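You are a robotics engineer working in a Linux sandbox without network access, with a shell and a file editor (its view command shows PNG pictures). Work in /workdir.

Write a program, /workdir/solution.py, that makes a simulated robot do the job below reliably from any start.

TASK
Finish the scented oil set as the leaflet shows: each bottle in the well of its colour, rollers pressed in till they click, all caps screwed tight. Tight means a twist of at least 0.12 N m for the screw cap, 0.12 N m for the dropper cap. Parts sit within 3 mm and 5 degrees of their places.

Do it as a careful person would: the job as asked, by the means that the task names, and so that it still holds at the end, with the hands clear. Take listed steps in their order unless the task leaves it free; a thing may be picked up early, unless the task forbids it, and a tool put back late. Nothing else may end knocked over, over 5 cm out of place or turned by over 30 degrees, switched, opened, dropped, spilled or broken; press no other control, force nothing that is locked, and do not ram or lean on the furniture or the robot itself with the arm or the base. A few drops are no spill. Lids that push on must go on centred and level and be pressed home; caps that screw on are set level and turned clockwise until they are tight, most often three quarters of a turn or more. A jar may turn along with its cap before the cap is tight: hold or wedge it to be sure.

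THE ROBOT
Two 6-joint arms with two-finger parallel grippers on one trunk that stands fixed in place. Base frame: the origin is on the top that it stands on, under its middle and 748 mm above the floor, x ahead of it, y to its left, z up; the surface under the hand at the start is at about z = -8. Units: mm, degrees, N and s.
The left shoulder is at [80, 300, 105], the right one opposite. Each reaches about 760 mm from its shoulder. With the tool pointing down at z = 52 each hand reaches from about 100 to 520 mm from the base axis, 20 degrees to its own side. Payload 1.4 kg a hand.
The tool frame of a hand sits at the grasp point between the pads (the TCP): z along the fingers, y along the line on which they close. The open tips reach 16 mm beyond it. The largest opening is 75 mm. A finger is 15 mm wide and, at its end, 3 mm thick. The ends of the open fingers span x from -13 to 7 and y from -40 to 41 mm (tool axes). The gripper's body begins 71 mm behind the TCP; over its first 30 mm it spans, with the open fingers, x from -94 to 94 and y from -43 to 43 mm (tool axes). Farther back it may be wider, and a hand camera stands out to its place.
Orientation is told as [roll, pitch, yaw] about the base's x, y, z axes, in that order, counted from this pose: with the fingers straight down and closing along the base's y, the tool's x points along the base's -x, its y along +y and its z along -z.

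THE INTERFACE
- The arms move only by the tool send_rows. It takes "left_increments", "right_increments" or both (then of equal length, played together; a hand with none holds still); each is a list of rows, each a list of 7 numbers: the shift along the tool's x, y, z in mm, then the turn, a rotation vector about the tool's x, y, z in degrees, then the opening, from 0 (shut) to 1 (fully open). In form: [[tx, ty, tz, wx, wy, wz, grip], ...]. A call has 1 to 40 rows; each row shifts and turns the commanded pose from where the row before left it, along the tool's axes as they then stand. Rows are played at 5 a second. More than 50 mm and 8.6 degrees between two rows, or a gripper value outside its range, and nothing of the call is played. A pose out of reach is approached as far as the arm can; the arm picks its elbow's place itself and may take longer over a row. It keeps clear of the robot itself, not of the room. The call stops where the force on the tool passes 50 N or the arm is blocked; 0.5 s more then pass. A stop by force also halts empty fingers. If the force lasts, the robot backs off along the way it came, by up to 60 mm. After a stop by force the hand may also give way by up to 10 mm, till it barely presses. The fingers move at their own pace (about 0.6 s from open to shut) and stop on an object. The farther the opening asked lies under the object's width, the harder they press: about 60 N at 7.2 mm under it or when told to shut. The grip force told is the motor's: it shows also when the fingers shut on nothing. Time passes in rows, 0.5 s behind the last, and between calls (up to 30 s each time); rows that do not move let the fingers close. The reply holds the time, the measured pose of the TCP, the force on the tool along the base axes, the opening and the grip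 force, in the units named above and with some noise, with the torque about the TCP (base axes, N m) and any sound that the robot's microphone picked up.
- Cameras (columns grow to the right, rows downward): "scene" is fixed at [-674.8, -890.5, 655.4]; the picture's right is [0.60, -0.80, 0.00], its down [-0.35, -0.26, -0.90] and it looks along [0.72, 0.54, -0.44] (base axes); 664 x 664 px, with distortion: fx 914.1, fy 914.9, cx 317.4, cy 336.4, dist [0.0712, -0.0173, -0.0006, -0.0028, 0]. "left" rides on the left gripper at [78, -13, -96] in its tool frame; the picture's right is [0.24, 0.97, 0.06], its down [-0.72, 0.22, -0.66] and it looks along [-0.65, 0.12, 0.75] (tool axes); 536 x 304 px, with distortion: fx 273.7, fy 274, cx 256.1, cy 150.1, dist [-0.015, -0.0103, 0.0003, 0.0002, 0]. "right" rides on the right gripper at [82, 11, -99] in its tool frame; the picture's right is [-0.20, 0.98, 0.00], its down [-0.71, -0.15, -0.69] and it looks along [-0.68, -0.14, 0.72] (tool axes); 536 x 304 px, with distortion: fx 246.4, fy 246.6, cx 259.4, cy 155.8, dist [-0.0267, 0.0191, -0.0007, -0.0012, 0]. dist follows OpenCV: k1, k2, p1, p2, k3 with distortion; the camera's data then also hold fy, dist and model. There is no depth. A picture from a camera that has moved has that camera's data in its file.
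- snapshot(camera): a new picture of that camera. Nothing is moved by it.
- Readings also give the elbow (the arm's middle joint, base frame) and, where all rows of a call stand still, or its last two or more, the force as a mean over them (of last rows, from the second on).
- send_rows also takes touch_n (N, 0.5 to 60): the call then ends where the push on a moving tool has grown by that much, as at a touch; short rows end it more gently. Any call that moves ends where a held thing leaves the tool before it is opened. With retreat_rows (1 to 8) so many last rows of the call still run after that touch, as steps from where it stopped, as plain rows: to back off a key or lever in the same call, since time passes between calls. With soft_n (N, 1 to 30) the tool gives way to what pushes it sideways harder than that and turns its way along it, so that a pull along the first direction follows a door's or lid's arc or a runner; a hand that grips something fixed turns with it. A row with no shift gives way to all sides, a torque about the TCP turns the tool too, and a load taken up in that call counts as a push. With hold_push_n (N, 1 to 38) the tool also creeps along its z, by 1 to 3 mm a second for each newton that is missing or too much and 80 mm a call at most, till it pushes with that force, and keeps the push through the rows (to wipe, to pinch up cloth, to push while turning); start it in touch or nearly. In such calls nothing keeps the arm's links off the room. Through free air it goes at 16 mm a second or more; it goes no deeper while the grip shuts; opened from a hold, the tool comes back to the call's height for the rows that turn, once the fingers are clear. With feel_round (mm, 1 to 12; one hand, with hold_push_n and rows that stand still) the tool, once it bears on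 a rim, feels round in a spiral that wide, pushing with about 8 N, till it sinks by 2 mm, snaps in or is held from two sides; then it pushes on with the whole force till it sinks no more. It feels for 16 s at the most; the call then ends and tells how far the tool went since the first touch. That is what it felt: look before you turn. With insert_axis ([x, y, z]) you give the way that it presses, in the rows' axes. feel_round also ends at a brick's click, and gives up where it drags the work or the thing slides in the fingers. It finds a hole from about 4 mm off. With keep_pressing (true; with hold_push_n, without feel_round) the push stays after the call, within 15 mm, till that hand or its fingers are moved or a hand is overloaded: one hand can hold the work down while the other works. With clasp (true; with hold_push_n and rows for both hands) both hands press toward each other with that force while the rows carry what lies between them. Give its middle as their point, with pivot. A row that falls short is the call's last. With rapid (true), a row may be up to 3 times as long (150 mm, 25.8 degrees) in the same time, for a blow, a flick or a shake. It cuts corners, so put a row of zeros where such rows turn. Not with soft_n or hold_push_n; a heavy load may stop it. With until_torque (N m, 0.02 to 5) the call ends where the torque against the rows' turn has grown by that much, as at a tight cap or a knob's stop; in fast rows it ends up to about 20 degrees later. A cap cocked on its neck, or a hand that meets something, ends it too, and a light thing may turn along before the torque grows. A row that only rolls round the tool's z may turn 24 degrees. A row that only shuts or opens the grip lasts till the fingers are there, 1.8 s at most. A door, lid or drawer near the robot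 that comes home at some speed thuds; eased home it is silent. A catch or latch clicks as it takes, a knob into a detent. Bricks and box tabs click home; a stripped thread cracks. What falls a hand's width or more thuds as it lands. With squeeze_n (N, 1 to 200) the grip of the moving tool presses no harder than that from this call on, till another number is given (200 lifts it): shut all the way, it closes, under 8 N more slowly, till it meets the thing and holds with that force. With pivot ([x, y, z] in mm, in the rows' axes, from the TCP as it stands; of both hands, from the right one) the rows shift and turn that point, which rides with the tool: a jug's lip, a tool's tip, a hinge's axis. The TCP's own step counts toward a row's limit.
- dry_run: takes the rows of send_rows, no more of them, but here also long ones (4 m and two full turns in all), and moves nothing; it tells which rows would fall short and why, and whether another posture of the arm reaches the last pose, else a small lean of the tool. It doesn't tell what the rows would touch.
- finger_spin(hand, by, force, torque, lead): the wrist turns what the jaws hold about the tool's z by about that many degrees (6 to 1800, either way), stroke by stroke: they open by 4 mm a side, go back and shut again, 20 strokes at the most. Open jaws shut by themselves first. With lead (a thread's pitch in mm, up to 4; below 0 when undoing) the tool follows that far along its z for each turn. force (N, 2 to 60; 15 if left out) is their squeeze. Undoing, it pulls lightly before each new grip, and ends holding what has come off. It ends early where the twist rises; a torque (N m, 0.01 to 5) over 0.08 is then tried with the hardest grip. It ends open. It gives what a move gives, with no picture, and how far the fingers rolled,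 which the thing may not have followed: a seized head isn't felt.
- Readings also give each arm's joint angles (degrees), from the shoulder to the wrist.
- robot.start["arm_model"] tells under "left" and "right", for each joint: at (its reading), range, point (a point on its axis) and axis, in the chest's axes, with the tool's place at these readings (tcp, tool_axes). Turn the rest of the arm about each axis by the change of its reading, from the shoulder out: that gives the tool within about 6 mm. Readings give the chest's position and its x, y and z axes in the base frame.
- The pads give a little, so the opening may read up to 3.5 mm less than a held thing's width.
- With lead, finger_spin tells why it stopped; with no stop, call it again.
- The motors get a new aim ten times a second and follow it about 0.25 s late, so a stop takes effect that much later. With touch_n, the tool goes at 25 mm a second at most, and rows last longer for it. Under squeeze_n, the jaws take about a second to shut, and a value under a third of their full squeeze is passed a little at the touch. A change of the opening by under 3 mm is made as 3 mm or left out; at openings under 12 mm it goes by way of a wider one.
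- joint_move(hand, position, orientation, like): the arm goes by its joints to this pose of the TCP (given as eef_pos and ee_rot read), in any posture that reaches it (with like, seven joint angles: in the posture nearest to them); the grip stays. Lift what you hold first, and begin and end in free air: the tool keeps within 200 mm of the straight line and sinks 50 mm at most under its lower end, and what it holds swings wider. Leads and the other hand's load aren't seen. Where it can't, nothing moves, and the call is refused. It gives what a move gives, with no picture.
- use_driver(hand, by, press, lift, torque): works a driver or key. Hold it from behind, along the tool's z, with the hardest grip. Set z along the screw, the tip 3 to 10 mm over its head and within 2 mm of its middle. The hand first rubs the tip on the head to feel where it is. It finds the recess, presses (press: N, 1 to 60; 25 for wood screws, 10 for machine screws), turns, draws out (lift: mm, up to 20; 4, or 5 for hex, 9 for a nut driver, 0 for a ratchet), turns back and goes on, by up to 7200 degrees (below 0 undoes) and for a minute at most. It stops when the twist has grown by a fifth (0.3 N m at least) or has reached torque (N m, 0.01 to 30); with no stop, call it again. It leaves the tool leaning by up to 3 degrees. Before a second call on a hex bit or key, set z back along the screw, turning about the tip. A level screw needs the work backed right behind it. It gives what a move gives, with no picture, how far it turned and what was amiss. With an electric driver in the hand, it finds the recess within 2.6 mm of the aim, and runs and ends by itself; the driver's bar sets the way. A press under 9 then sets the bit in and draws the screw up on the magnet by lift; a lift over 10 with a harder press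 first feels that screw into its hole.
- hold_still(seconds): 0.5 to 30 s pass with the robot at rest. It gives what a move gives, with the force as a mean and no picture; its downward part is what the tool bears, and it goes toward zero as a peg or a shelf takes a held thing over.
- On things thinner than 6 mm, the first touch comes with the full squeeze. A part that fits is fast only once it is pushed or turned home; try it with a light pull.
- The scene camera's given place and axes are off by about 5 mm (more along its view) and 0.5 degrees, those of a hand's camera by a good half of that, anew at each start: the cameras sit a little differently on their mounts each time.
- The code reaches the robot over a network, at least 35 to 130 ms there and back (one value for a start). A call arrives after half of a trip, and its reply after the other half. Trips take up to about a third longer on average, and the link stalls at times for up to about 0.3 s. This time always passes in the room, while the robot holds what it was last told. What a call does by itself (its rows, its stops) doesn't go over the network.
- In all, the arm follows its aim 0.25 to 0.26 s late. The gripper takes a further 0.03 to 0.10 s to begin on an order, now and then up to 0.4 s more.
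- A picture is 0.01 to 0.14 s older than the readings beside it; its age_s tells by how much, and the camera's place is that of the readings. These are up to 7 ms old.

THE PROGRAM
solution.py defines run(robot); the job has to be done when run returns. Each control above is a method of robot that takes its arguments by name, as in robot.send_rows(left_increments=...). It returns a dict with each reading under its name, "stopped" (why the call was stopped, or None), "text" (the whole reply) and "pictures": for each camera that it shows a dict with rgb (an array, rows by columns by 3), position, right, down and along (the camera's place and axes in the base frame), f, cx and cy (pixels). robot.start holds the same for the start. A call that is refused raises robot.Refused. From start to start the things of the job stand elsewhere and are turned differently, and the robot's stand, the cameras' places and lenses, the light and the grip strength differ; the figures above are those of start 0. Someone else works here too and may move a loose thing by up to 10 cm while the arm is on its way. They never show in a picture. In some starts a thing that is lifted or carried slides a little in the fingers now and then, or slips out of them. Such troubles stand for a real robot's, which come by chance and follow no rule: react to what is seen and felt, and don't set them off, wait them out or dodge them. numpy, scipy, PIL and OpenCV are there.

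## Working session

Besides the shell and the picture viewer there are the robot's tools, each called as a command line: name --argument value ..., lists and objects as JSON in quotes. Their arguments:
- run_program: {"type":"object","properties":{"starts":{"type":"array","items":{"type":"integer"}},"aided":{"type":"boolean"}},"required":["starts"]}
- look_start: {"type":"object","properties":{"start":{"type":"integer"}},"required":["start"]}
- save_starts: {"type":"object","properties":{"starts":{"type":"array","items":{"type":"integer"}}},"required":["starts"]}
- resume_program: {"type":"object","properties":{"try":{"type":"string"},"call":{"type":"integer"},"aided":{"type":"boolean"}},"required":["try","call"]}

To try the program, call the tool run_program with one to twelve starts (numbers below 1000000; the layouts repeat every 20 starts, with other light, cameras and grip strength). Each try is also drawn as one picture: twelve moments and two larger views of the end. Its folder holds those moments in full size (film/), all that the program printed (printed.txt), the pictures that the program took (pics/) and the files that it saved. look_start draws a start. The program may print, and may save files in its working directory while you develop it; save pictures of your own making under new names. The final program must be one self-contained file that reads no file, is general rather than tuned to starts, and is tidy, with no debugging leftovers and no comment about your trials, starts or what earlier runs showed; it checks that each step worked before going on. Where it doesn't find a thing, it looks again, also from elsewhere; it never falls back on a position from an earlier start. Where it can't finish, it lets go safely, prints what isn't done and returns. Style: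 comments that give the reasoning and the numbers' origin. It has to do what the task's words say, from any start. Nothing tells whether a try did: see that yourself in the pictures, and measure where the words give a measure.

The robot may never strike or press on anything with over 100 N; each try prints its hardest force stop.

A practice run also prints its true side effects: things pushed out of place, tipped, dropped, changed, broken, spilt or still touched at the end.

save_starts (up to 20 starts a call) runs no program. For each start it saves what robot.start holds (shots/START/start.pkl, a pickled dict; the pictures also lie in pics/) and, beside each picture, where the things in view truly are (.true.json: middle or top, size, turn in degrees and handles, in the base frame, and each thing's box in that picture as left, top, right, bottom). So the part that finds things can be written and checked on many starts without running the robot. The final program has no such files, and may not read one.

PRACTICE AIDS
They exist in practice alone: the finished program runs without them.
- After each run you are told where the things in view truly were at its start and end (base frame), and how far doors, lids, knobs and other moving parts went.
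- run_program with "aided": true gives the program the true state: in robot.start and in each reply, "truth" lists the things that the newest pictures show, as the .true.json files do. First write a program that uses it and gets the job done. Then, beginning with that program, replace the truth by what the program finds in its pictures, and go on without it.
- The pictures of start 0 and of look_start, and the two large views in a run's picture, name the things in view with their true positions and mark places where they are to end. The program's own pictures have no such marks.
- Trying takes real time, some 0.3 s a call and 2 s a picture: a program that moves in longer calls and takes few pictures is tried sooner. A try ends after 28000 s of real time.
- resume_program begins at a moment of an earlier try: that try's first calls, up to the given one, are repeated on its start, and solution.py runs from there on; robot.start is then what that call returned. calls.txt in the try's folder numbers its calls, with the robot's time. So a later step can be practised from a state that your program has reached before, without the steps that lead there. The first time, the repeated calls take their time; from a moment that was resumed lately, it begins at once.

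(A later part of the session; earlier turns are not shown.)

run_program --starts '[72,64,62,65,68,71,73,74]' --aided true

```text
start 72: the program ran to its end; ended at 2762 s after 1654 calls; force stops 0; side effects: none; picture: runs/039_start72/film.png
truly, at the start (base frame, mm): lavender oil bottle middle [429.0, 569.0, 31.0], turned -168.0 degrees; rose oil bottle middle [366.0, 604.0, 31.0], turned -21.0 degrees; mint oil bottle middle [428.0, 250.0, 31.0], turned 161.0 degrees; marigold oil bottle middle [331.0, 443.0, 33.0], turned 168.0 degrees; roller insert middle [80.0, -21.0, 3.0], turned 115.0 degrees; screw cap middle [301.0, 16.0, 7.0], turned 171.0 degrees; screw cap middle [271.0, -174.0, 7.0], turned 36.0 degrees; screw cap middle [383.0, 197.0, 7.0], turned -42.0 degrees; dropper cap middle [286.0, 85.0, 8.0], turned 128.0 degrees; lavender jar middle [638.0, -215.0, 64.0], turned -123.0 degrees; mint jar middle [619.0, -106.0, 65.0], turned -81.0 degrees
truly, at the end (base frame, mm): lavender oil bottle middle [282.0, 394.0, 38.0], turned 180.0 degrees; rose oil bottle middle [285.0, 331.0, 38.0], turned 0.0 degrees; mint oil bottle middle [288.0, 267.0, 38.0], turned 180.0 degrees; marigold oil bottle middle [291.0, 203.0, 40.0], turned -179.0 degrees; screw cap middle [288.0, 267.0, 77.0], turned 134.0 degrees; screw cap middle [282.0, 394.0, 77.0], turned -32.0 degrees; screw cap middle [285.0, 331.0, 77.0], turned 87.0 degrees; dropper cap middle [291.0, 203.0, 64.0], turned 90.0 degrees; copper helmet middle [282.0, -788.0, 25.0], turned -87.0 degrees; leaflet middle [609.0, 373.0, 131.0], turned -86.0 degrees; copper column middle [397.0, -772.0, 28.0], turned -87.0 degrees
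{} 2262

start 64: the program ran to its end; ended at 2610 s after 1571 calls; force stops 0; side effects: none; picture: runs/039_start64/film.png
truly, at the start (base frame, mm): rose oil bottle middle [342.0, 124.0, 31.0], turned 13.0 degrees; mint oil bottle middle [158.0, -18.0, 31.0], turned -41.0 degrees; marigold oil bottle middle [252.0, 286.0, 33.0], turned -78.0 degrees; roller insert middle [239.0, -41.0, 4.0], turned 31.0 degrees; screw cap middle [401.0, -280.0, 8.0], turned 154.0 degrees; screw cap middle [344.0, -206.0, 8.0], turned -59.0 degrees; roller insert middle [424.0, -212.0, 4.0], turned -165.0 degrees; screw cap middle [433.0, -144.0, 8.0], turned 144.0 degrees; dropper cap middle [401.0, -470.0, 9.0], turned -157.0 degrees; leaflet middle [598.0, -114.0, 119.0], turned -103.0 degrees; mint jar middle [630.0, -487.0, 72.0], turned -48.0 degrees; camomile jar middle [693.0, 372.0, 72.0], turned -21.0 degrees; lavender jar middle [574.0, -637.0, 63.0], turned -45.0 degrees
truly, at the end (base frame, mm): lavender oil bottle middle [302.0, 35.0, 37.0], turned 85.0 degrees; marigold oil bottle middle [295.0, -148.0, 39.0], turned -94.0 degrees; screw cap middle [300.0, -26.0, 75.0], turned -66.0 degrees; screw cap middle [298.0, -87.0, 75.0], turned -96.0 degrees; dropper cap middle [295.0, -148.0, 62.0], turned -28.0 degrees; lavender jar middle [574.0, -637.0, 63.0], turned -45.0 degrees; mint jar middle [630.0, -487.0, 72.0], turned -48.0 degrees
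{} 2041

start 62: the program ran to its end; ended at 2568 s after 1588 calls; force stops 0; side effects: none; picture: runs/039_start62/film.png
truly, at the start (base frame, mm): lavender oil bottle middle [334.0, 563.0, 26.0], turned -44.0 degrees; rose oil bottle middle [277.0, 344.0, 26.0], turned 138.0 degrees; mint oil bottle middle [286.0, 281.0, 26.0], turned -166.0 degrees; marigold oil bottle middle [415.0, 230.0, 28.0], turned -53.0 degrees; roller insert middle [121.0, -115.0, -1.0], turned -95.0 degrees; screw cap middle [283.0, 207.0, 3.0], turned 170.0 degrees; roller insert middle [456.0, 177.0, -1.0], turned 8.0 degrees; screw cap middle [137.0, 27.0, 3.0], turned -146.0 degrees; roller insert middle [214.0, 231.0, -1.0], turned 175.0 degrees; screw cap middle [432.0, -232.0, 3.0], turned -9.0 degrees; dropper cap middle [426.0, -69.0, 6.0], turned 25.0 degrees; lavender jar middle [594.0, -385.0, 58.0], turned -111.0 degrees; mint jar middle [665.0, -238.0, 65.0], turned -88.0 degrees; leaflet middle [687.0, 166.0, 136.0], turned -98.0 degrees
truly, at the end (base frame, mm): lavender oil bottle middle [366.0, 292.0, 32.0], turned -8.0 degrees; rose oil bottle middle [360.0, 234.0, 32.0], turned 174.0 degrees; mint oil bottle middle [354.0, 174.0, 32.0], turned 81.0 degrees; marigold oil bottle middle [348.0, 115.0, 34.0], turned -8.0 degrees; screw cap middle [360.0, 234.0, 69.0], turned -28.0 degrees; screw cap middle [366.0, 292.0, 69.0], turned -31.0 degrees; screw cap middle [354.0, 174.0, 69.0], turned -139.0 degrees; dropper cap middle [348.0, 115.0, 56.0], turned 38.0 degrees; lavender jar middle [594.0, -385.0, 58.0], turned -111.0 degrees
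{} 2055

start 65: the program ran to its end; ended at 2345 s after 1456 calls; force stops 0; side effects: none; picture: runs/039_start65/film.png
truly, at the start (base frame, mm): lavender oil bottle middle [82.0, 125.0, 29.0], turned 166.0 degrees; rose oil bottle middle [167.0, 189.0, 29.0], turned -163.0 degrees; mint oil bottle middle [166.0, 32.0, 29.0], turned -67.0 degrees; marigold oil bottle middle [299.0, 151.0, 31.0], turned 115.0 degrees; roller insert middle [147.0, -155.0, 2.0], turned 68.0 degrees; screw cap middle [148.0, -207.0, 6.0], turned -37.0 degrees; roller insert middle [92.0, -447.0, 2.0], turned -30.0 degrees; screw cap middle [204.0, -377.0, 6.0], turned 81.0 degrees; roller insert middle [138.0, -87.0, 2.0], turned -105.0 degrees; screw cap middle [372.0, -311.0, 6.0], turned -54.0 degrees; dropper cap middle [328.0, -72.0, 7.0], turned 7.0 degrees; camomile jar middle [568.0, 393.0, 71.0], turned -110.0 degrees; leaflet middle [554.0, -126.0, 127.0], turned -99.0 degrees; mint jar middle [606.0, -473.0, 71.0], turned -70.0 degrees; lavender jar middle [544.0, -624.0, 60.0], turned -46.0 degrees
truly, at the end (base frame, mm): lavender oil bottle middle [239.0, 8.0, 35.0], turned 176.0 degrees; rose oil bottle middle [238.0, -53.0, 35.0], turned -3.0 degrees; mint oil bottle middle [236.0, -115.0, 35.0], turned -92.0 degrees; marigold oil bottle middle [235.0, -176.0, 37.0], turned 86.0 degrees; screw cap middle [236.0, -115.0, 73.0], turned 2.0 degrees; screw cap middle [238.0, -53.0, 73.0], turned 167.0 degrees; screw cap middle [239.0, 8.0, 73.0], turned 153.0 degrees; dropper cap middle [235.0, -176.0, 60.0], turned 140.0 degrees; lavender jar middle [544.0, -624.0, 60.0], turned -46.0 degrees; mint jar middle [606.0, -473.0,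 71.0], turned -70.0 degrees
{} 1986

start 68: the program ran to its end; ended at 2375 s after 1462 calls; force stops 0; side effects: none; picture: runs/039_start68/film.png
truly, at the start (base frame, mm): lavender oil bottle middle [345.0, 114.0, 31.0], turned 124.0 degrees; rose oil bottle middle [223.0, 205.0, 31.0], turned 55.0 degrees; mint oil bottle middle [219.0, -15.0, 31.0], turned -128.0 degrees; marigold oil bottle middle [340.0, 265.0, 33.0], turned 150.0 degrees; roller insert middle [354.0, 182.0, 6.0], turned -43.0 degrees; screw cap middle [518.0, -331.0, 10.0], turned 15.0 degrees; roller insert middle [388.0, -46.0, 6.0], turned -54.0 degrees; screw cap middle [430.0, -168.0, 10.0], turned 136.0 degrees; roller insert middle [401.0, -82.0, 6.0], turned -62.0 degrees; screw cap middle [479.0, -286.0, 10.0], turned 71.0 degrees; dropper cap middle [233.0, -318.0, 11.0], turned 120.0 degrees; leaflet middle [582.0, 49.0, 140.0], turned -80.0 degrees; camomile jar middle [525.0, 570.0, 73.0], turned -6.0 degrees; mint jar middle [716.0, -278.0, 73.0], turned -98.0 degrees; lavender jar middle [711.0, -460.0, 69.0], turned -13.0 degrees
truly, at the end (base frame, mm): rose oil bottle middle [284.0, 42.0, 37.0], turned 100.0 degrees; mint oil bottle middle [296.0, -13.0, 37.0], turned -169.0 degrees; marigold oil bottle middle [308.0, -68.0, 39.0], turned 101.0 degrees; screw cap middle [271.0, 96.0, 72.0], turned -178.0 degrees; screw cap middle [284.0, 42.0, 72.0], turned -129.0 degrees; screw cap middle [296.0, -13.0, 72.0], turned -124.0 degrees; dropper cap middle [308.0, -68.0, 60.0], turned -125.0 degrees; camomile jar middle [525.0, 570.0, 73.0], turned -6.0 degrees
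{} 1861

start 71: the program ran to its end; ended at 1567 s after 970 calls; force stops 0; side effects: none; picture: runs/039_start71/film.png
truly, at the start (base frame, mm): lavender oil bottle middle [346.0, 248.0, 30.0], turned -150.0 degrees; rose oil bottle middle [183.0, 106.0, 30.0], turned -112.0 degrees; mint oil bottle middle [440.0, 162.0, 30.0], turned -85.0 degrees; marigold oil bottle middle [397.0, 414.0, 32.0], turned -177.0 degrees; roller insert middle [238.0, -26.0, 4.0], turned 109.0 degrees; screw cap middle [141.0, -58.0, 8.0], turned 67.0 degrees; roller insert middle [383.0, -51.0, 4.0], turned -165.0 degrees; screw cap middle [328.0, -85.0, 8.0], turned -110.0 degrees; roller insert middle [375.0, -142.0, 4.0], turned -119.0 degrees; screw cap middle [452.0, -21.0, 8.0], turned -170.0 degrees; dropper cap middle [185.0, 45.0, 9.0], turned 175.0 degrees; leaflet middle [642.0, 191.0, 133.0], turned -79.0 degrees; lavender jar middle [723.0, -386.0, 64.0], turned -15.0 degrees; camomile jar middle [562.0, 633.0, 66.0], turned -51.0 degrees; mint jar middle [779.0, -274.0, 66.0], turned -49.0 degrees
truly, at the end (base frame, mm): lavender oil bottle middle [313.0, 182.0, 36.0], turned -82.0 degrees; rose oil bottle middle [321.0, 125.0, 36.0], turned -82.0 degrees; mint oil bottle middle [330.0, 67.0, 36.0], turned -82.0 degrees; screw cap middle [141.0, -58.0, 8.0], turned 67.0 degrees; roller insert middle [321.0, 125.0, 72.0], turned -142.0 degrees; screw cap middle [328.0, -85.0, 8.0], turned -110.0 degrees; roller insert middle [310.0, 183.0, 75.0], turned -111.0 degrees; dropper cap middle [185.0, 45.0, 9.0], turned 175.0 degrees; camomile jar middle [562.0, 633.0, 66.0], turned -51.0 degrees
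cut
{'roller': ['lavender'], 'cap': ['lavender', 'rose', 'mint'], 'dropper': ['marigold']} 1314

start 73: the program ran to its end; ended at 2491 s after 1485 calls; force stops 0; side effects: none; picture: runs/039_start73/film.png
truly, at the start (base frame, mm): lavender oil bottle middle [317.0, 72.0, 33.0], turned -40.0 degrees; rose oil bottle middle [246.0, 342.0, 33.0], turned -104.0 degrees; marigold oil bottle middle [358.0, 463.0, 36.0], turned 43.0 degrees; roller insert middle [116.0, 80.0, 5.0], turned 119.0 degrees; screw cap middle [391.0, -173.0, 9.0], turned 33.0 degrees; roller insert middle [299.0, 3.0, 5.0], turned 72.0 degrees; screw cap middle [391.0, 45.0, 9.0], turned -56.0 degrees; roller insert middle [217.0, -183.0, 5.0], turned -104.0 degrees; screw cap middle [279.0, -140.0, 9.0], turned 93.0 degrees; dropper cap middle [105.0, -101.0, 10.0], turned -125.0 degrees; leaflet middle [524.0, 150.0, 138.0], turned -72.0 degrees; lavender jar middle [703.0, -386.0, 64.0], turned -13.0 degrees; mint jar middle [724.0, -228.0, 73.0], turned -109.0 degrees; camomile jar middle [465.0, 707.0, 73.0], turned -22.0 degrees
truly, at the end (base frame, mm): mint oil bottle middle [236.0, 62.0, 40.0], turned 12.0 degrees; marigold oil bottle middle [252.0, -1.0, 42.0], turned -77.0 degrees; screw cap middle [236.0, 62.0, 80.0], turned 40.0 degrees; screw cap middle [219.0, 124.0, 80.0], turned 48.0 degrees; dropper cap middle [252.0, -1.0, 66.0], turned 67.0 degrees; camomile jar middle [465.0, 707.0, 73.0], turned -22.0 degrees; leaflet middle [524.0, 150.0, 138.0], turned -72.0 degrees
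{} 2018

start 74: the program ran to its end; ended at 2637 s after 1572 calls; force stops 0; side effects: none; picture: runs/039_start74/film.png
truly, at the start (base frame, mm): lavender oil bottle middle [222.0, -110.0, 34.0], turned 172.0 degrees; rose oil bottle middle [414.0, -55.0, 34.0], turned 99.0 degrees; mint oil bottle middle [240.0, -11.0, 34.0], turned 112.0 degrees; marigold oil bottle middle [379.0, 223.0, 36.0], turned -76.0 degrees; roller insert middle [423.0, 107.0, 6.0], turned 79.0 degrees; screw cap middle [433.0, -411.0, 10.0], turned 15.0 degrees; screw cap middle [475.0, -241.0, 10.0], turned 145.0 degrees; roller insert middle [209.0, -350.0, 6.0], turned 65.0 degrees; screw cap middle [300.0, -442.0, 10.0], turned 42.0 degrees; dropper cap middle [219.0, -280.0, 11.0], turned -27.0 degrees; mint jar middle [682.0, -427.0, 72.0], turned -138.0 degrees; leaflet middle [642.0, -39.0, 130.0], turned -90.0 degrees; lavender jar middle [629.0, -581.0, 66.0], turned -35.0 degrees
truly, at the end (base frame, mm): lavender oil bottle middle [326.0, 116.0, 40.0], turned 173.0 degrees; rose oil bottle middle [321.0, 52.0, 40.0], turned 173.0 degrees; mint oil bottle middle [316.0, -12.0, 40.0], turned 173.0 degrees; marigold oil bottle middle [312.0, -76.0, 43.0], turned 174.0 degrees; screw cap middle [316.0, -12.0, 81.0], turned -130.0 degrees; screw cap middle [321.0, 52.0, 81.0], turned 157.0 degrees; screw cap middle [326.0, 116.0, 81.0], turned -58.0 degrees; dropper cap middle [312.0, -76.0, 67.0], turned -144.0 degrees
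{} 2069
```

```bash
cd /workdir && ls && cat dev/sm dev/sb dev/lg2 dev/use dev/final && dev/sb 039 | cut -c1-220 | head -80
```

```text
build
build.sh
cache
dev
pics
runs
shots
solution.py
src
start0
tmp
#!/usr/bin/env python3
"""sm RUN [from to]: one-line story of a run"""
import sys,re,glob
for d in sorted(glob.glob('/workdir/runs/'+sys.argv[1]+('' if 'start' in sys.argv[1] else '_*'))):
    a,b=(int(x) for x in (sys.argv[2:]+['0','99999'][len(sys.argv)-2:]));o=[];taps=0;last=None
    for l in open(d+'/log.txt'):
        w=re.sub(r'[\[\]]',' ',l).split()
        if not w or not w[0].isdigit() or len(w)<2 or not a<=int(w[0])<=b: continue
        s=None
        if w[1]=='tap': taps+=1
        if w[1]=='plan': s=f"{w[2][:3]}>{w[17][:3] if len(w)==18 else 'spare'} {w[7][0]}{w[9]} m{float(w[6]):.0f}"
        if w[1]=='down' and taps: s=f'taps{taps}';taps=0
        if w[1]=='SETBACK': s='!'+' '.join(x for x in w[2:9] if x not in('the','arm','was','it','for'))+(f' taps{taps}' if taps else '');taps=0
        if w[1]=='measure': s=f'h{float(w[4]):.1f}'
        if s and s!=last: o.append(s if s[0] in 'ht' else w[0]+':'+s)
        last=s or last
    print(d.split('/')[-1],' '.join(o))
#!/usr/bin/env python3
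"""sb RUN: only setbacks, taps, odd heights"""
import sys,subprocess,re
for l in subprocess.run(['/workdir/dev/sm',*sys.argv[1:]],capture_output=True,text=True).stdout.splitlines():
    n,*r=re.split(r' (?=\d+:)',l);print(n,*[x for x in r if '!' in x or re.search(r'taps\d\d|h[2-9]|h1\.[3-9]',x)])
#!/bin/sh
# lg2 RUN from to [pattern]
awk -v a=$2 -v b=$3 '$1>=a && $1<=b' /workdir/runs/$1/log.txt | grep -E "${4:-.}" | grep -vE "PRINT|CHECKPOINT|finger|settle" | sed 's/  */ /g; s/\[ /[/g; s/ \]/]/g; s/0\.\([0-9]\)/.\1/g' | cut -c1-${5:-90}
#!/bin/sh
# use [CK [UNTIL]]
cd /workdir; ./build.sh; cp tmp/s_full.py solution.py
[ -n "$1" ] && sed -i "s|^CK=None|CK='$1.pkl'|" solution.py
[ -n "$2" ] && sed -i "s|^UNTIL=None|UNTIL='$2'|" solution.py
exit 0
#!/usr/bin/env python3
"""Builds the self-contained solution.py (or the given path)."""
import glob,re,sys
parts=[]
for f in sorted(glob.glob('/workdir/src/*.py')):
    s=open(f).read().replace("        if self.rack is None:  # DEV\n    ","")
    parts.append('\n'.join(l for l in s.split('\n') if not l.endswith('# DEV')).strip('\n'))
s='\n\n\n'.join(parts)+'\n';assert not re.search(r'DEV|(?<![.\w])log\(|checkpoint|\.surprise',s)
compile(s,'s','exec');open((sys.argv+['/workdir/solution.py'])[1],'w').write(s);print(len(s.split('\n')),'lines, longest',max(map(len,s.split('\n'))))
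039_start62 462:!mint doesn't go in taps22 h-2.9 502:rol>ros r-68 m12 h1.8 1236:cap>min r52 m8 h1.3 h-4.5
039_start64 260:!mint has slid in fingers h-0.3 401:!out of right arm's reach 409:!out of right arm's reach 472:!right hand has met something 572:!roller isn't where
039_start65 457:!right stopped: right hand 478:!right stopped: right hand 598:!roller doesn't go in taps22 h-0.2
039_start68
039_start71 250:!left stopped: stopped in 595:!roller doesn't go in taps22 h0.6 683:!roller isn't where 712:!roller isn't where 835:!roller doesn't go in taps22 taps13 h0.9 929:!roller didn't click h2.0 968:!roller didn'
039_start72 883:!cap doesn't go in taps22 h-0.0 h-6.1
039_start73 670:cap>min r52 m10 h2.6 h-4.3 1111:!cap doesn't go in taps22 h0.3 h-6.2
039_start74 351:!mint isn't where h-0.2 h-0.0 1226:!cap has slid in fingers taps3 h-0.9 h-5.3
```

```bash
cd /workdir && dev/sm 039_start71; dev/lg2 039_start71 540 975 'plan|SETBACK|measure|press|down|inspect|line' 150 | head -90; cat src/j_fasten.py
```

```text
039_start71 192:lav>lav l0 m14 h-0.1 237:ros>ros l0 m14 250:!left stopped: stopped in 264:mar>mar l-15 m13 h0.5 312:min>min l-15 m13 h-0.1 362:ros>ros l0 m13 h-2.0 408:rol>min r63 m11 h0.1 490:rol>spare l-105 m7 528:rol>ros l-63 m11 595:!roller doesn't go in taps22 h0.6 667:rol>spare l137 m4 683:!roller isn't where 696:rol>spare l137 m4 712:!roller isn't where 725:rol>spare l110 m4 773:rol>lav l63 m11 835:!roller doesn't go in taps22 taps13 h0.9 929:!roller didn't click h2.0 968:!roller didn't click
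595 SETBACK the roller doesn't go in
637 down roller 3.61
648 measure roller rose .56
657 press 3.0 [-.47 -.29] 89.46 [1. -1.2 2.4] 
658 press 6.0 [-1.24 -1.05] 89.12 [.3 -.5 3.3] snap
659 press 6.0 [-1.13 -.73] 87.85 [.9 -.6 6.4] snap
660 press 3.6 [-1.23 -.92] 87.75 [-.4 -.3 4.3] snap
661 press 1.8 [-.92 -.3] 87.96 [-.1 -.5 2.8] snap
662 press .0 [-1.21 -.42] 88.35 [1.1 -.3 1.2] snap
667 plan roller [376. -139. 7.] 3.62 left lean 137 slack 7 w 20 3.24 6.28 16 [428. 212.]
683 SETBACK the roller isn't where it was
696 plan roller [373. -138. 7.] 3.81 left lean 137 slack 7 w 20 3.34 6.52 17 [250. 320.]
712 SETBACK the roller isn't where it was
725 plan roller [374. -137. 7.] 3.63 left lean 110 slack 7 w 19 4.03 6.37 16 [250. 328.]
760 down roller -1.41
773 plan roller [232. 329. 7.] 11.28 left lean 63 slack 11 w 14 5.65 5.88 1 lavender
835 SETBACK the roller doesn't go in
888 down roller 1.82
899 measure roller lavender .89
909 press 3.0 [.07 -.43] 9.7 [0. 1.2 1.9] 
910 press 6.0 [-.13 -1.16] 9.64 [-.9 0. 3.9] 
911 press 9.0 [-.23 -1.57] 9.54 [-1.6 .2 7.] 
912 press 12.0 [-.53 -2.01] 9.43 [.6 -.2 9.8] 
913 press 15.0 [-.4 -1.7] 89.83 [.1 .5 14.4] 
914 press 18.0 [-.29 -1.51] 89.61 [0. -.4 18.2] 
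915 press 21.0 [-.09 -1.5] 89.5 [1. -.6 19.9] 
916 press 24.0 [.11 -1.71] 89.23 [-2.1 .1 21.7] 
917 press 27.0 [2.07 -1.54] 87.98 [1.1 -.3 24.6] 
918 press 3.0 [2.57 -1.63] 85.59 [.8 -.5 29.1] 
919 press 33.0 [2.36 -2.04] 85.0 [-.7 .9 31.9] 
920 press 36.0 [2.26 -2.26] 84.9 [1.3 .1 36.3] 
921 press 39.0 [2.27 -2.16] 84.6 [-.5 .3 36.9] 
922 press 42.0 [2.39 -2.27] 84.39 [.3 .1 4.1] 
923 press 42.0 [2.28 -2.26] 84.17 [1.5 -.2 4.4] 
924 press 25.2 [2.47 -1.44] 84.19 [-.3 .5 26.8] 
925 press 12.6 [.3 -.65] 85.0 [0. .5 16.1] 
926 press .0 [.32 -.37] 89.52 [-2.7 -1.3 -1.2] 
929 SETBACK the roller didn't click
937 measure roller lavender 1.98
948 press 3.0 [-0. -.22] 91.75 [-1.1 0. 2.2] 
949 press 6.0 [-.01 -.54] 91.55 [-.1 -.4 5.] 
950 press 9.0 [-.01 -.56] 91.54 [0. -.1 9.2] 
951 press 12.0 [-.01 -.67] 91.34 [.4 -.4 12.4] 
952 press 15.0 [-.33 -1.29] 91.14 [1.1 .1 13.9] 
953 press 18.0 [-.53 -1.71] 9.82 [-.2 0. 17.8] 
954 press 21.0 [-.13 -1.29] 9.63 [-.8 -.5 19.6] 
955 press 24.0 [.05 -1.54] 9.42 [-.5 .3 22.3] 
956 press 27.0 [1.71 -2.69] 88.96 [.8 -.5 25.] 
957 press 3.0 [1.81 -2.59] 86.4 [.8 1.1 28.6] 
958 press 33.0 [1.71 -2.61] 86.0 [-1.9 .1 32.5] 
959 press 36.0 [1.69 -2.81] 85.89 [.3 0. 35.4] 
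960 press 39.0 [1.81 -2.92] 85.7 [-.4 -.4 37.2] 
961 press 42.0 [1.91 -2.94] 85.59 [-.6 1.1 38.6] 
962 press 42.0 [1.68 -3.45] 84.88 [.8 .1 4.9] 
963 press 25.2 [1.73 -1.97] 84.6 [-2.8 .5 26.1] 
964 press 12.6 [.23 -.18] 85.5 [-1.3 .8 15.3] 
965 press .0 [-.03 .5] 89.81 [-3.1 .6 -.2] 
968 SETBACK the roller didn't click


# ----------------------------------------------------------------------------------------
# Pressing and screwing, with a grip from straight above: the wrist is too soft for it aslant.
# ----------------------------------------------------------------------------------------
FULL_SQUEEZE = 200  # N; this lifts the limit
MOST_PUSH = 42  # N: push fits take up to 32, friction takes some, and the robot stops at 50
TIGHT = 2 * 0.12  # N m: twice what is asked, as the reading scatters by 0.03
PITCH, THREAD = 2.1, 7.3  # mm that a cap sinks in one turn, and in all
SPIN_STEP = 6  # degrees a row


def stack_of(world, thing):
    """A bottle with all that is on it."""
    return [other for other in world.known() if other.kind not in ("rack", "holder")
            and norm((world.middle(other) - world.middle(thing))[:2]) < 10]


def upright_stroke(rig, thing):
    """The holds of the hand that can turn a thing farthest, clockwise as seen from above.
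    Their merit is the room that the joints have left for pushing."""
    world, strokes = rig.world, []
    grip = side_grip(thing.kind, world.scale, 0, 11)
    spins = turn("z", -np.arange(0, 720, SPIN_STEP))
    tools = world.pose(thing) @ spins @ inv(grip.held)
    for hand, arm in rig.arms.items():
        upright, q = world.joints(hand, tools), rig.leaned(hand, tools)
        good = (joint_room(upright) > -4) & (joint_room(q) > 0.2) & (np.abs(q[:, 5]) < JOINT_HIGH[5] - 3)
        if good.any():
            good[good] = rig.clearance(hand, q[good], grip.opening, stack_of(world, thing)) > 6
        merits = np.minimum(joint_room(upright), joint_room(upright + arm.lead_for(-MOST_PUSH * Z, TIP_MIDDLE, q)))
        for run in np.split(np.arange(len(good)), np.nonzero(~good)[0]):
            worth = np.sum(good[run] * np.minimum(joint_room(upright[run]) + 6, 12)) if len(run) else 0
            strokes.append((worth, [Hold(merits[k], hand, grip, spins[k]) for k in run if good[k]]))
    stroke = max(strokes, key=lambda stroke: stroke[0])[1]
    log("stroke", len(stroke), stroke and stroke[0].hand, np.round([hold.merit for hold in stroke[::6]]))  # DEV
    if len(stroke) < 5:
        raise NoWay(f"no grip from above on the {thing.kind}")
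    return stroke


def press_in(rig, thing):
    """Push a roller ever harder, till it is heard to snap in."""
    world, hold = rig.world, max(upright_stroke(rig, thing), key=lambda hold: hold.merit)
    arm = rig.arms[hold.hand]
    approach(rig, thing, hold)
    close_on(rig, thing, hold, FULL_SQUEEZE)
    tool = world.tool(hold.hand)

    def push(force):
        tool[2, 3] = world.tool(hold.hand)[2, 3]
        q = rig.leaned(hold.hand, tool)
        arm.send([q + arm.droop + arm.lead_for(-force * Z, TIP_MIDDLE, q)])
        log("  press", force, rig.miss(hold.hand, tool, TIP_MIDDLE)[:2], tool[2, 3], arm.force, arm.sounds)  # DEV

    for force in np.linspace(3, MOST_PUSH, 14):
        push(force)
        if rig.heard("snap"):
            break
    for share in (1, 0.6, 0.3, 0):  # the arm is bent, and has to straighten before it lets go
        push(share * force)
    let_go(rig, hold.hand)
    if not rig.heard("snap"):
        raise Setback("the roller didn't click")


def twist(rig, thing, hold, angles):
    """Take the hand through angles about a cap's axis, clockwise from a hold, with a light push.
    Returns the torque that is read against it."""
    world, arm = rig.world, rig.arms[hold.hand]
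    tools = world.pose(thing) @ turn("z", -np.array(angles)) @ hold.spin @ inv(hold.grip.held)
    tools[:, 2, 3] = world.tool(hold.hand)[2, 3]
    path = rig.leaned(hold.hand, tools)
    arm.follow(list(path), push=arm.lead_for(-3 * Z, TIP_MIDDLE, path), contact=None)
    return arm.moment[2]


def screw_on(rig, thing, tight_height):
    """Turn a cap stroke by stroke, with a grip that slips before it can strip the thread. Once
    the torque rises, go on in small steps with the full grip. The square well holds the bottle."""
    world, stroke = rig.world, upright_stroke(rig, thing)
    hold, span = stroke[0], SPIN_STEP * (len(stroke) - 1)
    arm, idle, torques, turned, snug_at = rig.arms[hold.hand], [0.07] * 3, [0, 0], 0, -np.inf
    approach(rig, thing, hold)
    while turned < 1.5 * 360 * THREAD / PITCH:
        angle = squeeze = 0
        while angle < span and np.mean(torques[-2:]) < TIGHT:
            snug = turned + angle < snug_at + 12
            wanted = FULL_SQUEEZE if snug or turned > 360 * THREAD / PITCH else CARRY_SQUEEZE + 5
            if squeeze < wanted:
                close_on(rig, thing, hold, squeeze := wanted)
            angles = np.minimum(angle + (np.array([2]) if snug else SPIN_STEP * np.arange(1, 5)), span)
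            reading, angle = twist(rig, thing, hold, angles), angles[-1]
            torques.append(reading - np.median(idle))  # what the free cap reads is the wrist's friction
            if torques[-1] > 0.07:
                snug_at = turned + angle
            else:
                idle.append(reading)
            if snug and len(torques) > 16 and np.percentile(torques[-16:], 20) > 0.65 * TIGHT:
                torques += [TIGHT] * 2  # the pads slip, but well over what is asked
        log("  stroke", turned, angle, arm.width, np.median(idle), (100 * np.array(torques[-24:])).astype(int) if snug_at > turned else "", arm.sounds)  # DEV
        turned += angle
        pose = world.pose(thing)
        pose[2, 3] = max(pose[2, 3] - world.scale * PITCH * angle / 360, tight_height)
        world.put(thing, pose, ON_BOTTLE)
        if np.mean(torques[-2:]) >= TIGHT:
            return let_go(rig, hold.hand)
        relax(rig, hold.hand)
        arm.grip(hold.grip.opening)
        tools = np.array([pose @ back.spin @ inv(hold.grip.held) for back in stroke[::-1]])
        arm.follow(list(rig.leaned(hold.hand, tools)))
        rig.settle(hold.hand, tools[-1], (1, 1, 1.5, 2.5, 2.5, 4), TIP_MIDDLE)
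    raise Setback(f"the {thing.kind} doesn't get tight")
```

```bash
cd /workdir && cat src/k_job.py; ls runs/039_start71 runs/039_start71/film
```

```text
# ----------------------------------------------------------------------------------------
# The job, in the leaflet's order: bottles, rollers, screw caps, dropper cap.
# ----------------------------------------------------------------------------------------
PARTS = {**dict.fromkeys(COLOURS, 1), "cap": 3, "dropper": 1, "roller": 3}  # big ones are sought first
# Heights over a bottle's foot at which a part first meets it, rests loosely, and is home.
HEIGHTS = {"roller": (76, 69.3, 68), "cap": (77.3, 63.3, 63.3 - THREAD), "dropper": (122, 67.8, 67.8 - THREAD)}
STUCK = {"bottle": 2.5, "roller": 6, "cap": 4, "dropper": 4}  # higher over its rest, a part is put in anew
IN_WELL = [0.35, 0.35, 0.1, 0.2, 0.2, 1.2]  # the play of a bottle in its well
TRIES = 14  # for each part, regrips included


class Job:
    def __init__(self, robot):
        self.rig = Rig(robot)
        self.world = self.rig.world
        self.troubles = (Setback, robot.Refused, ValueError)  # the last: from NaN joints, out of reach
        self.todo = {"bottle": list(COLOURS), "roller": list(COLOURS[:3]),
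                     "cap": list(COLOURS[:3]), "dropper": ["marigold"]}
        self.rack, self.wells, self.bottles = None, {}, {}
        self.loose = []  # the parts that aren't in place yet
        self.placed = {}  # the others, by step and colour
        self.carry, self.deliveries = None, 0  # the plan for what is in a hand, and the tries with that grip

    def survey(self):
        world, (self.rack, views) = self.world, calibrate(self.rig)
        plain = table_maps(views, [], ["table"])["table"]
        world.fixtures += find_leaflet(views)
        world.table = free_table(plain, world.pose(self.rack), world.bodies())
        find_holder(world, views)
        self.wells = read_labels(world, self.rack, views)
        self.loose = [world.add(kind) for kind, count in PARTS.items() for _ in range(count)]
        self.bottles = {thing.kind: thing for thing in self.loose if thing.kind in COLOURS}
        self.persist(lambda: self.find_parts(views))
        world.table = free_table(plain, world.pose(self.rack), world.bodies())  # the parts explain more of it

    def find_parts(self, views):
        """What isn't found now is sought again when its turn comes."""
        kinds = [[thing for thing in self.loose if thing.kind == kind] for kind in PARTS]
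        if missing := [things for things in kinds if not find(self.rig, things, views, off_table=False)]:
            views = views + views_into_corners(self.rig)
        for things in missing:
            find(self.rig, things, views)
        return True

    def seat(self, step, colour):
        scale = self.world.scale
        if step == "bottle":
            return Seat(self.rack, shift(*scale * self.wells[colour]), scale * (RACK_TOP - WELL_FLOOR))
        meets, rests, _ = scale * np.array(HEIGHTS[step])
        return Seat(self.bottles[colour], shift(z=rests), meets - rests)

    def loosen(self, colour):
        """A bottle that has been touched may have shifted within its well's play."""
        self.world.put(self.bottles[colour], self.world.pose(self.bottles[colour]), IN_WELL)

    def in_the_way(self, colour):
        """The loose parts that lie in or over a bottle's well."""
        world, foot = self.world, seat_pose(self.world, self.seat("bottle", colour))[:3, 3]
        shaft = row_of_balls(foot + 8 * Z, foot + 60 * Z, world.scale * GRIP_PLACES[colour][0][3], 4)
        return [thing for thing in world.known() if thing in self.loose and thing.kind != colour
                and gap_to_bodies(shaft[None], [(thing.shape, world.sized(world.pose(thing)))]) < 0]

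    def seek(self, step, things):
        """Find what is needed next. A part that was lost over a seat may have dropped into it."""
        for thing in sorted(things, key=lambda thing: thing.last_seen is None):
            if thing.anchor is not None or thing.last_seen is None and any(
                    other.anchor is not None and other.kind == thing.kind for other in things):
                continue
            for colour in self.todo[step] if thing.last_seen is not None else []:
                near = norm((seat_pose(self.world, self.seat(step, colour))[:3, 3] - thing.last_seen)[:2]) < 30
                if near and thing.kind in (step, colour) and self.sight(thing, step, colour) is not None:
                    return self.place(thing, step, colour)
            find_again(self.rig, [thing])

    def take(self, step):
        """Pick up whichever part is easiest, or first what blocks a well."""
        rig = self.rig
        things = [thing for thing in self.loose if thing.kind == step or step == "bottle" and thing.kind in COLOURS]
        self.seek(step, things)
        if any(thing not in self.loose for thing in things):
            return
        rig.park_both()
        self.deliveries = 0
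        for colour in self.todo["bottle"]:
            if blocking := self.in_the_way(colour):
                sunk = blocking[0].kind == "roller" and self.world.middle(blocking[0])[2] < RACK_TOP
                self.carry = None if sunk else plan_aside(rig, blocking)
                if not self.carry:
                    half = self.world.scale * dict(WELLS)[self.wells[colour][1]]
                    self.carry = dig_out(rig, blocking[0], self.seat("bottle", colour), half)
                    return
                break
        else:
            seats = {colour: self.seat(step, colour) for colour in self.todo[step]}
            options = [(thing, colour) for thing in things for colour in seats
                       if thing.anchor is not None and thing.kind in (step, colour)]
            if not options:
                raise Setback(f"no {step} was found")
            self.carry = plan_carry(rig, options, seats, self.loose)
        pick_up(rig, self.carry.thing, self.carry.take)

    def place(self, thing, step, colour):
        self.loose.remove(thing)
        self.placed[step, colour] = thing

    def deliver(self, step):
        """Take the held part to its place, or to where it can be gripped better."""
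        rig, world, carry, thing = self.rig, self.world, self.carry, self.carry.thing
        self.deliveries += 1
        check_held(rig, thing, carry.take)
        if thing.kind not in COLOURS and (carry.colour or self.deliveries > 1) and not inspect(rig, thing):
            carry = carry._replace(colour=None)
        seats = {colour: self.seat(step, colour) for colour in self.todo[step]
                 if carry.colour and thing.kind in (step, colour) and self.deliveries <= 3}
        self.carry = carry._replace(spare=None)  # a second try goes elsewhere
        carry = plan_delivery(rig, carry, seats, seat_pose(world, self.seat(step, self.todo[step][0])))
        rig.forget_sounds()
        seat = seats[carry.colour] if carry.colour else table_seat(world, self.rack, carry.spare)
        try:
            put_down(rig, thing, carry.give, seat)
        except Setback:
            if not (carry.colour and rig.heard("snap")):  # else it would take its bottle along
                raise
        self.carry = None
        if carry.colour:
            self.place(thing, step, carry.colour)
        let_go(rig, carry.give.hand)
        if not carry.colour:
            world.lose(thing)  # it may roll

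    def sight(self, thing, step, colour):
        """Look for a part in its seat. Returns how high it is over where it rests loosely, or None."""
        world = self.world
        if step != "bottle":
            self.loosen(colour)
        seat, scores = self.seat(step, colour), []
        lowest = 0 if step == "bottle" else HEIGHTS[step][2] - HEIGHTS[step][1]
        world.put(thing, seat_pose(world, seat), [0.6, 0.6, 1 if step == "bottle" else 5, 0, 0, 1.5])
        for view in itertools.islice(views_round(self.rig, world.middle(thing) + 8 * Z, [180, 230, 290], 58), 4):
            if step != "bottle":
                track(world, view, seat.host)
            scores.append(track(world, view, thing) or 0)
            if sum(score > SEEN for score in scores) >= 2 and height_over(world, thing, seat) > lowest - 3:
                self.rig.park_both()
                log("measure", step, colour, height_over(world, thing, seat))  # DEV
                return height_over(world, thing, seat)
        world.lose(thing)
        return None

    def measure(self, step, colour):
        thing = self.placed[step, colour]
        if (height := self.sight(thing, step, colour)) is not None:
            return height
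        if step != "bottle":
            self.measure("bottle", colour)  # it may have gone with its bottle
        self.undo(step, colour)
        raise Lost(thing)

    def undo(self, step, colour):
        """Count a part as loose again. What is fast on a bottle goes with it, unseen."""
        self.loose.append(self.placed.pop((step, colour)))
        self.todo[step] += [colour] * (colour not in self.todo[step])
        for rider in HEIGHTS if step == "bottle" else []:
            if (rider, colour) in self.placed:
                self.world.lose(self.placed[rider, colour])

    def finish(self, step, colour):
        """Press or screw a part home, and make sure that it is."""
        rig, thing = self.rig, self.placed[step, colour]
        height = self.measure(step, colour)
        if height > STUCK[step] and not rig.heard("snap"):
            self.undo(step, colour)
            raise Setback(f"the {step} ({colour}) hasn't gone down")
        if step == "roller" and not rig.heard("snap"):
            press_in(rig, thing)
        if step in ("cap", "dropper"):
            depth = self.world.scale * THREAD
            screw_on(rig, thing, self.world.pose(thing)[2, 3] - height - depth)
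            if self.measure(step, colour) > -0.45 * depth:
                raise Setback(f"the {colour} bottle's {step} is tight too high up")
        self.loosen(colour)
        self.todo[step].remove(colour)
        for rider, (_, _, home) in HEIGHTS.items():
            if (rider, colour) in self.placed and self.placed[rider, colour].anchor is None:
                pose = self.world.pose(self.bottles[colour]) @ shift(z=self.world.scale * home)
                self.world.put(self.placed[rider, colour], pose, ON_BOTTLE)

    def recover(self, trouble, keep=True):
        """Take the hands out of the way. What has gone astray counts as lost; what is still held
        is kept for another try."""
        print(f"Setback: {trouble}")
        log("SETBACK", trouble)  # DEV
        rig, world, astray = self.rig, self.world, getattr(trouble, "thing", None)
        if self.carry:
            self.carry.thing.mishaps[self.carry.take.hand].append(rig.arms[self.carry.take.hand].q)
        if self.carry and (isinstance(trouble, Slipped) or not keep or not self.carry.thing.carrier):
            astray = self.carry.thing
        if astray in self.loose:
            world.lose(astray)
            self.carry = None
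        elif astray in self.bottles.values() and astray.kind not in self.todo["bottle"]:
            self.todo["bottle"].append(astray.kind)
        # The hand that only watched goes first, as it stands in the other's way.
        for hand in sorted(SIDE, key=lambda hand: rig.arms[hand].at_work):
            with contextlib.suppress(*self.troubles):
                if self.carry and rig.load(hand):
                    relax(rig, hand)
                    rig.lift(hand, np.clip(175 - world.tool(hand)[2, 3], 0, 70))
                    continue
                if rig.arms[hand].at_work:
                    let_go(rig, hand)
                rig.park(hand)

    def advance(self):
        """Do the next thing that is due. Returns whether that has finished a part."""
        step = next(step for step, colours in self.todo.items() if colours)
        colour = next((colour for colour in self.todo[step] if (step, colour) in self.placed), None)
        checkpoint(self, "JOB " + step)  # DEV
        if colour and not self.carry:
            self.finish(step, colour)
            return True
        if not self.carry:
            self.take(step)
        if self.carry:
            self.deliver(step)
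        return False

    def persist(self, attempt):
        """Repeat an attempt till it says that it is done."""
        self.rig.setbacks = 0
        for _ in range(TRIES):
            try:
                if attempt():
                    return
            except self.troubles as trouble:
                self.rig.setbacks += 1
                self.recover(trouble)
        raise Setback("too many tries")

    def work(self):
        if self.rack is None:  # DEV
            self.survey()
        while any(self.todo.values()):
            self.persist(self.advance)
        self.rig.park_both()


def run(robot):
    job = Job(robot)
    try:
        job.work()
    except job.troubles as trouble:
        job.recover(trouble, keep=False)
    left = [f"{step} ({colour})" for step, colours in job.todo.items() for colour in colours]
    print("Not done: " + ", ".join(left) if left else "The set is finished.")
runs/039_start71:
calls.txt
ck190.pkl
ck229.pkl
ck237.pkl
ck256.pkl
ck304.pkl
ck312.pkl
ck354.pkl
ck362.pkl
ck400.pkl
ck408.pkl
ck459.pkl
ck488.pkl
ck520.pkl
ck599.pkl
ck640.pkl
ck665.pkl
ck688.pkl
ck717.pkl
ck763.pkl
ck839.pkl
ck891.pkl
ck931.pkl
ck970.pkl
core_used.txt
film
film.png
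log.txt
pics
printed.txt
rec.pkl
solution.py
views.pkl

runs/039_start71/film:
00_0s.png
01_37s.png
02_99s.png
03_148s.png
04_257s.png
05_366s.png
06_569s.png
07_789s.png
08_972s.png
09_1147s.png
10_1414s.png
11_1567s.png
```

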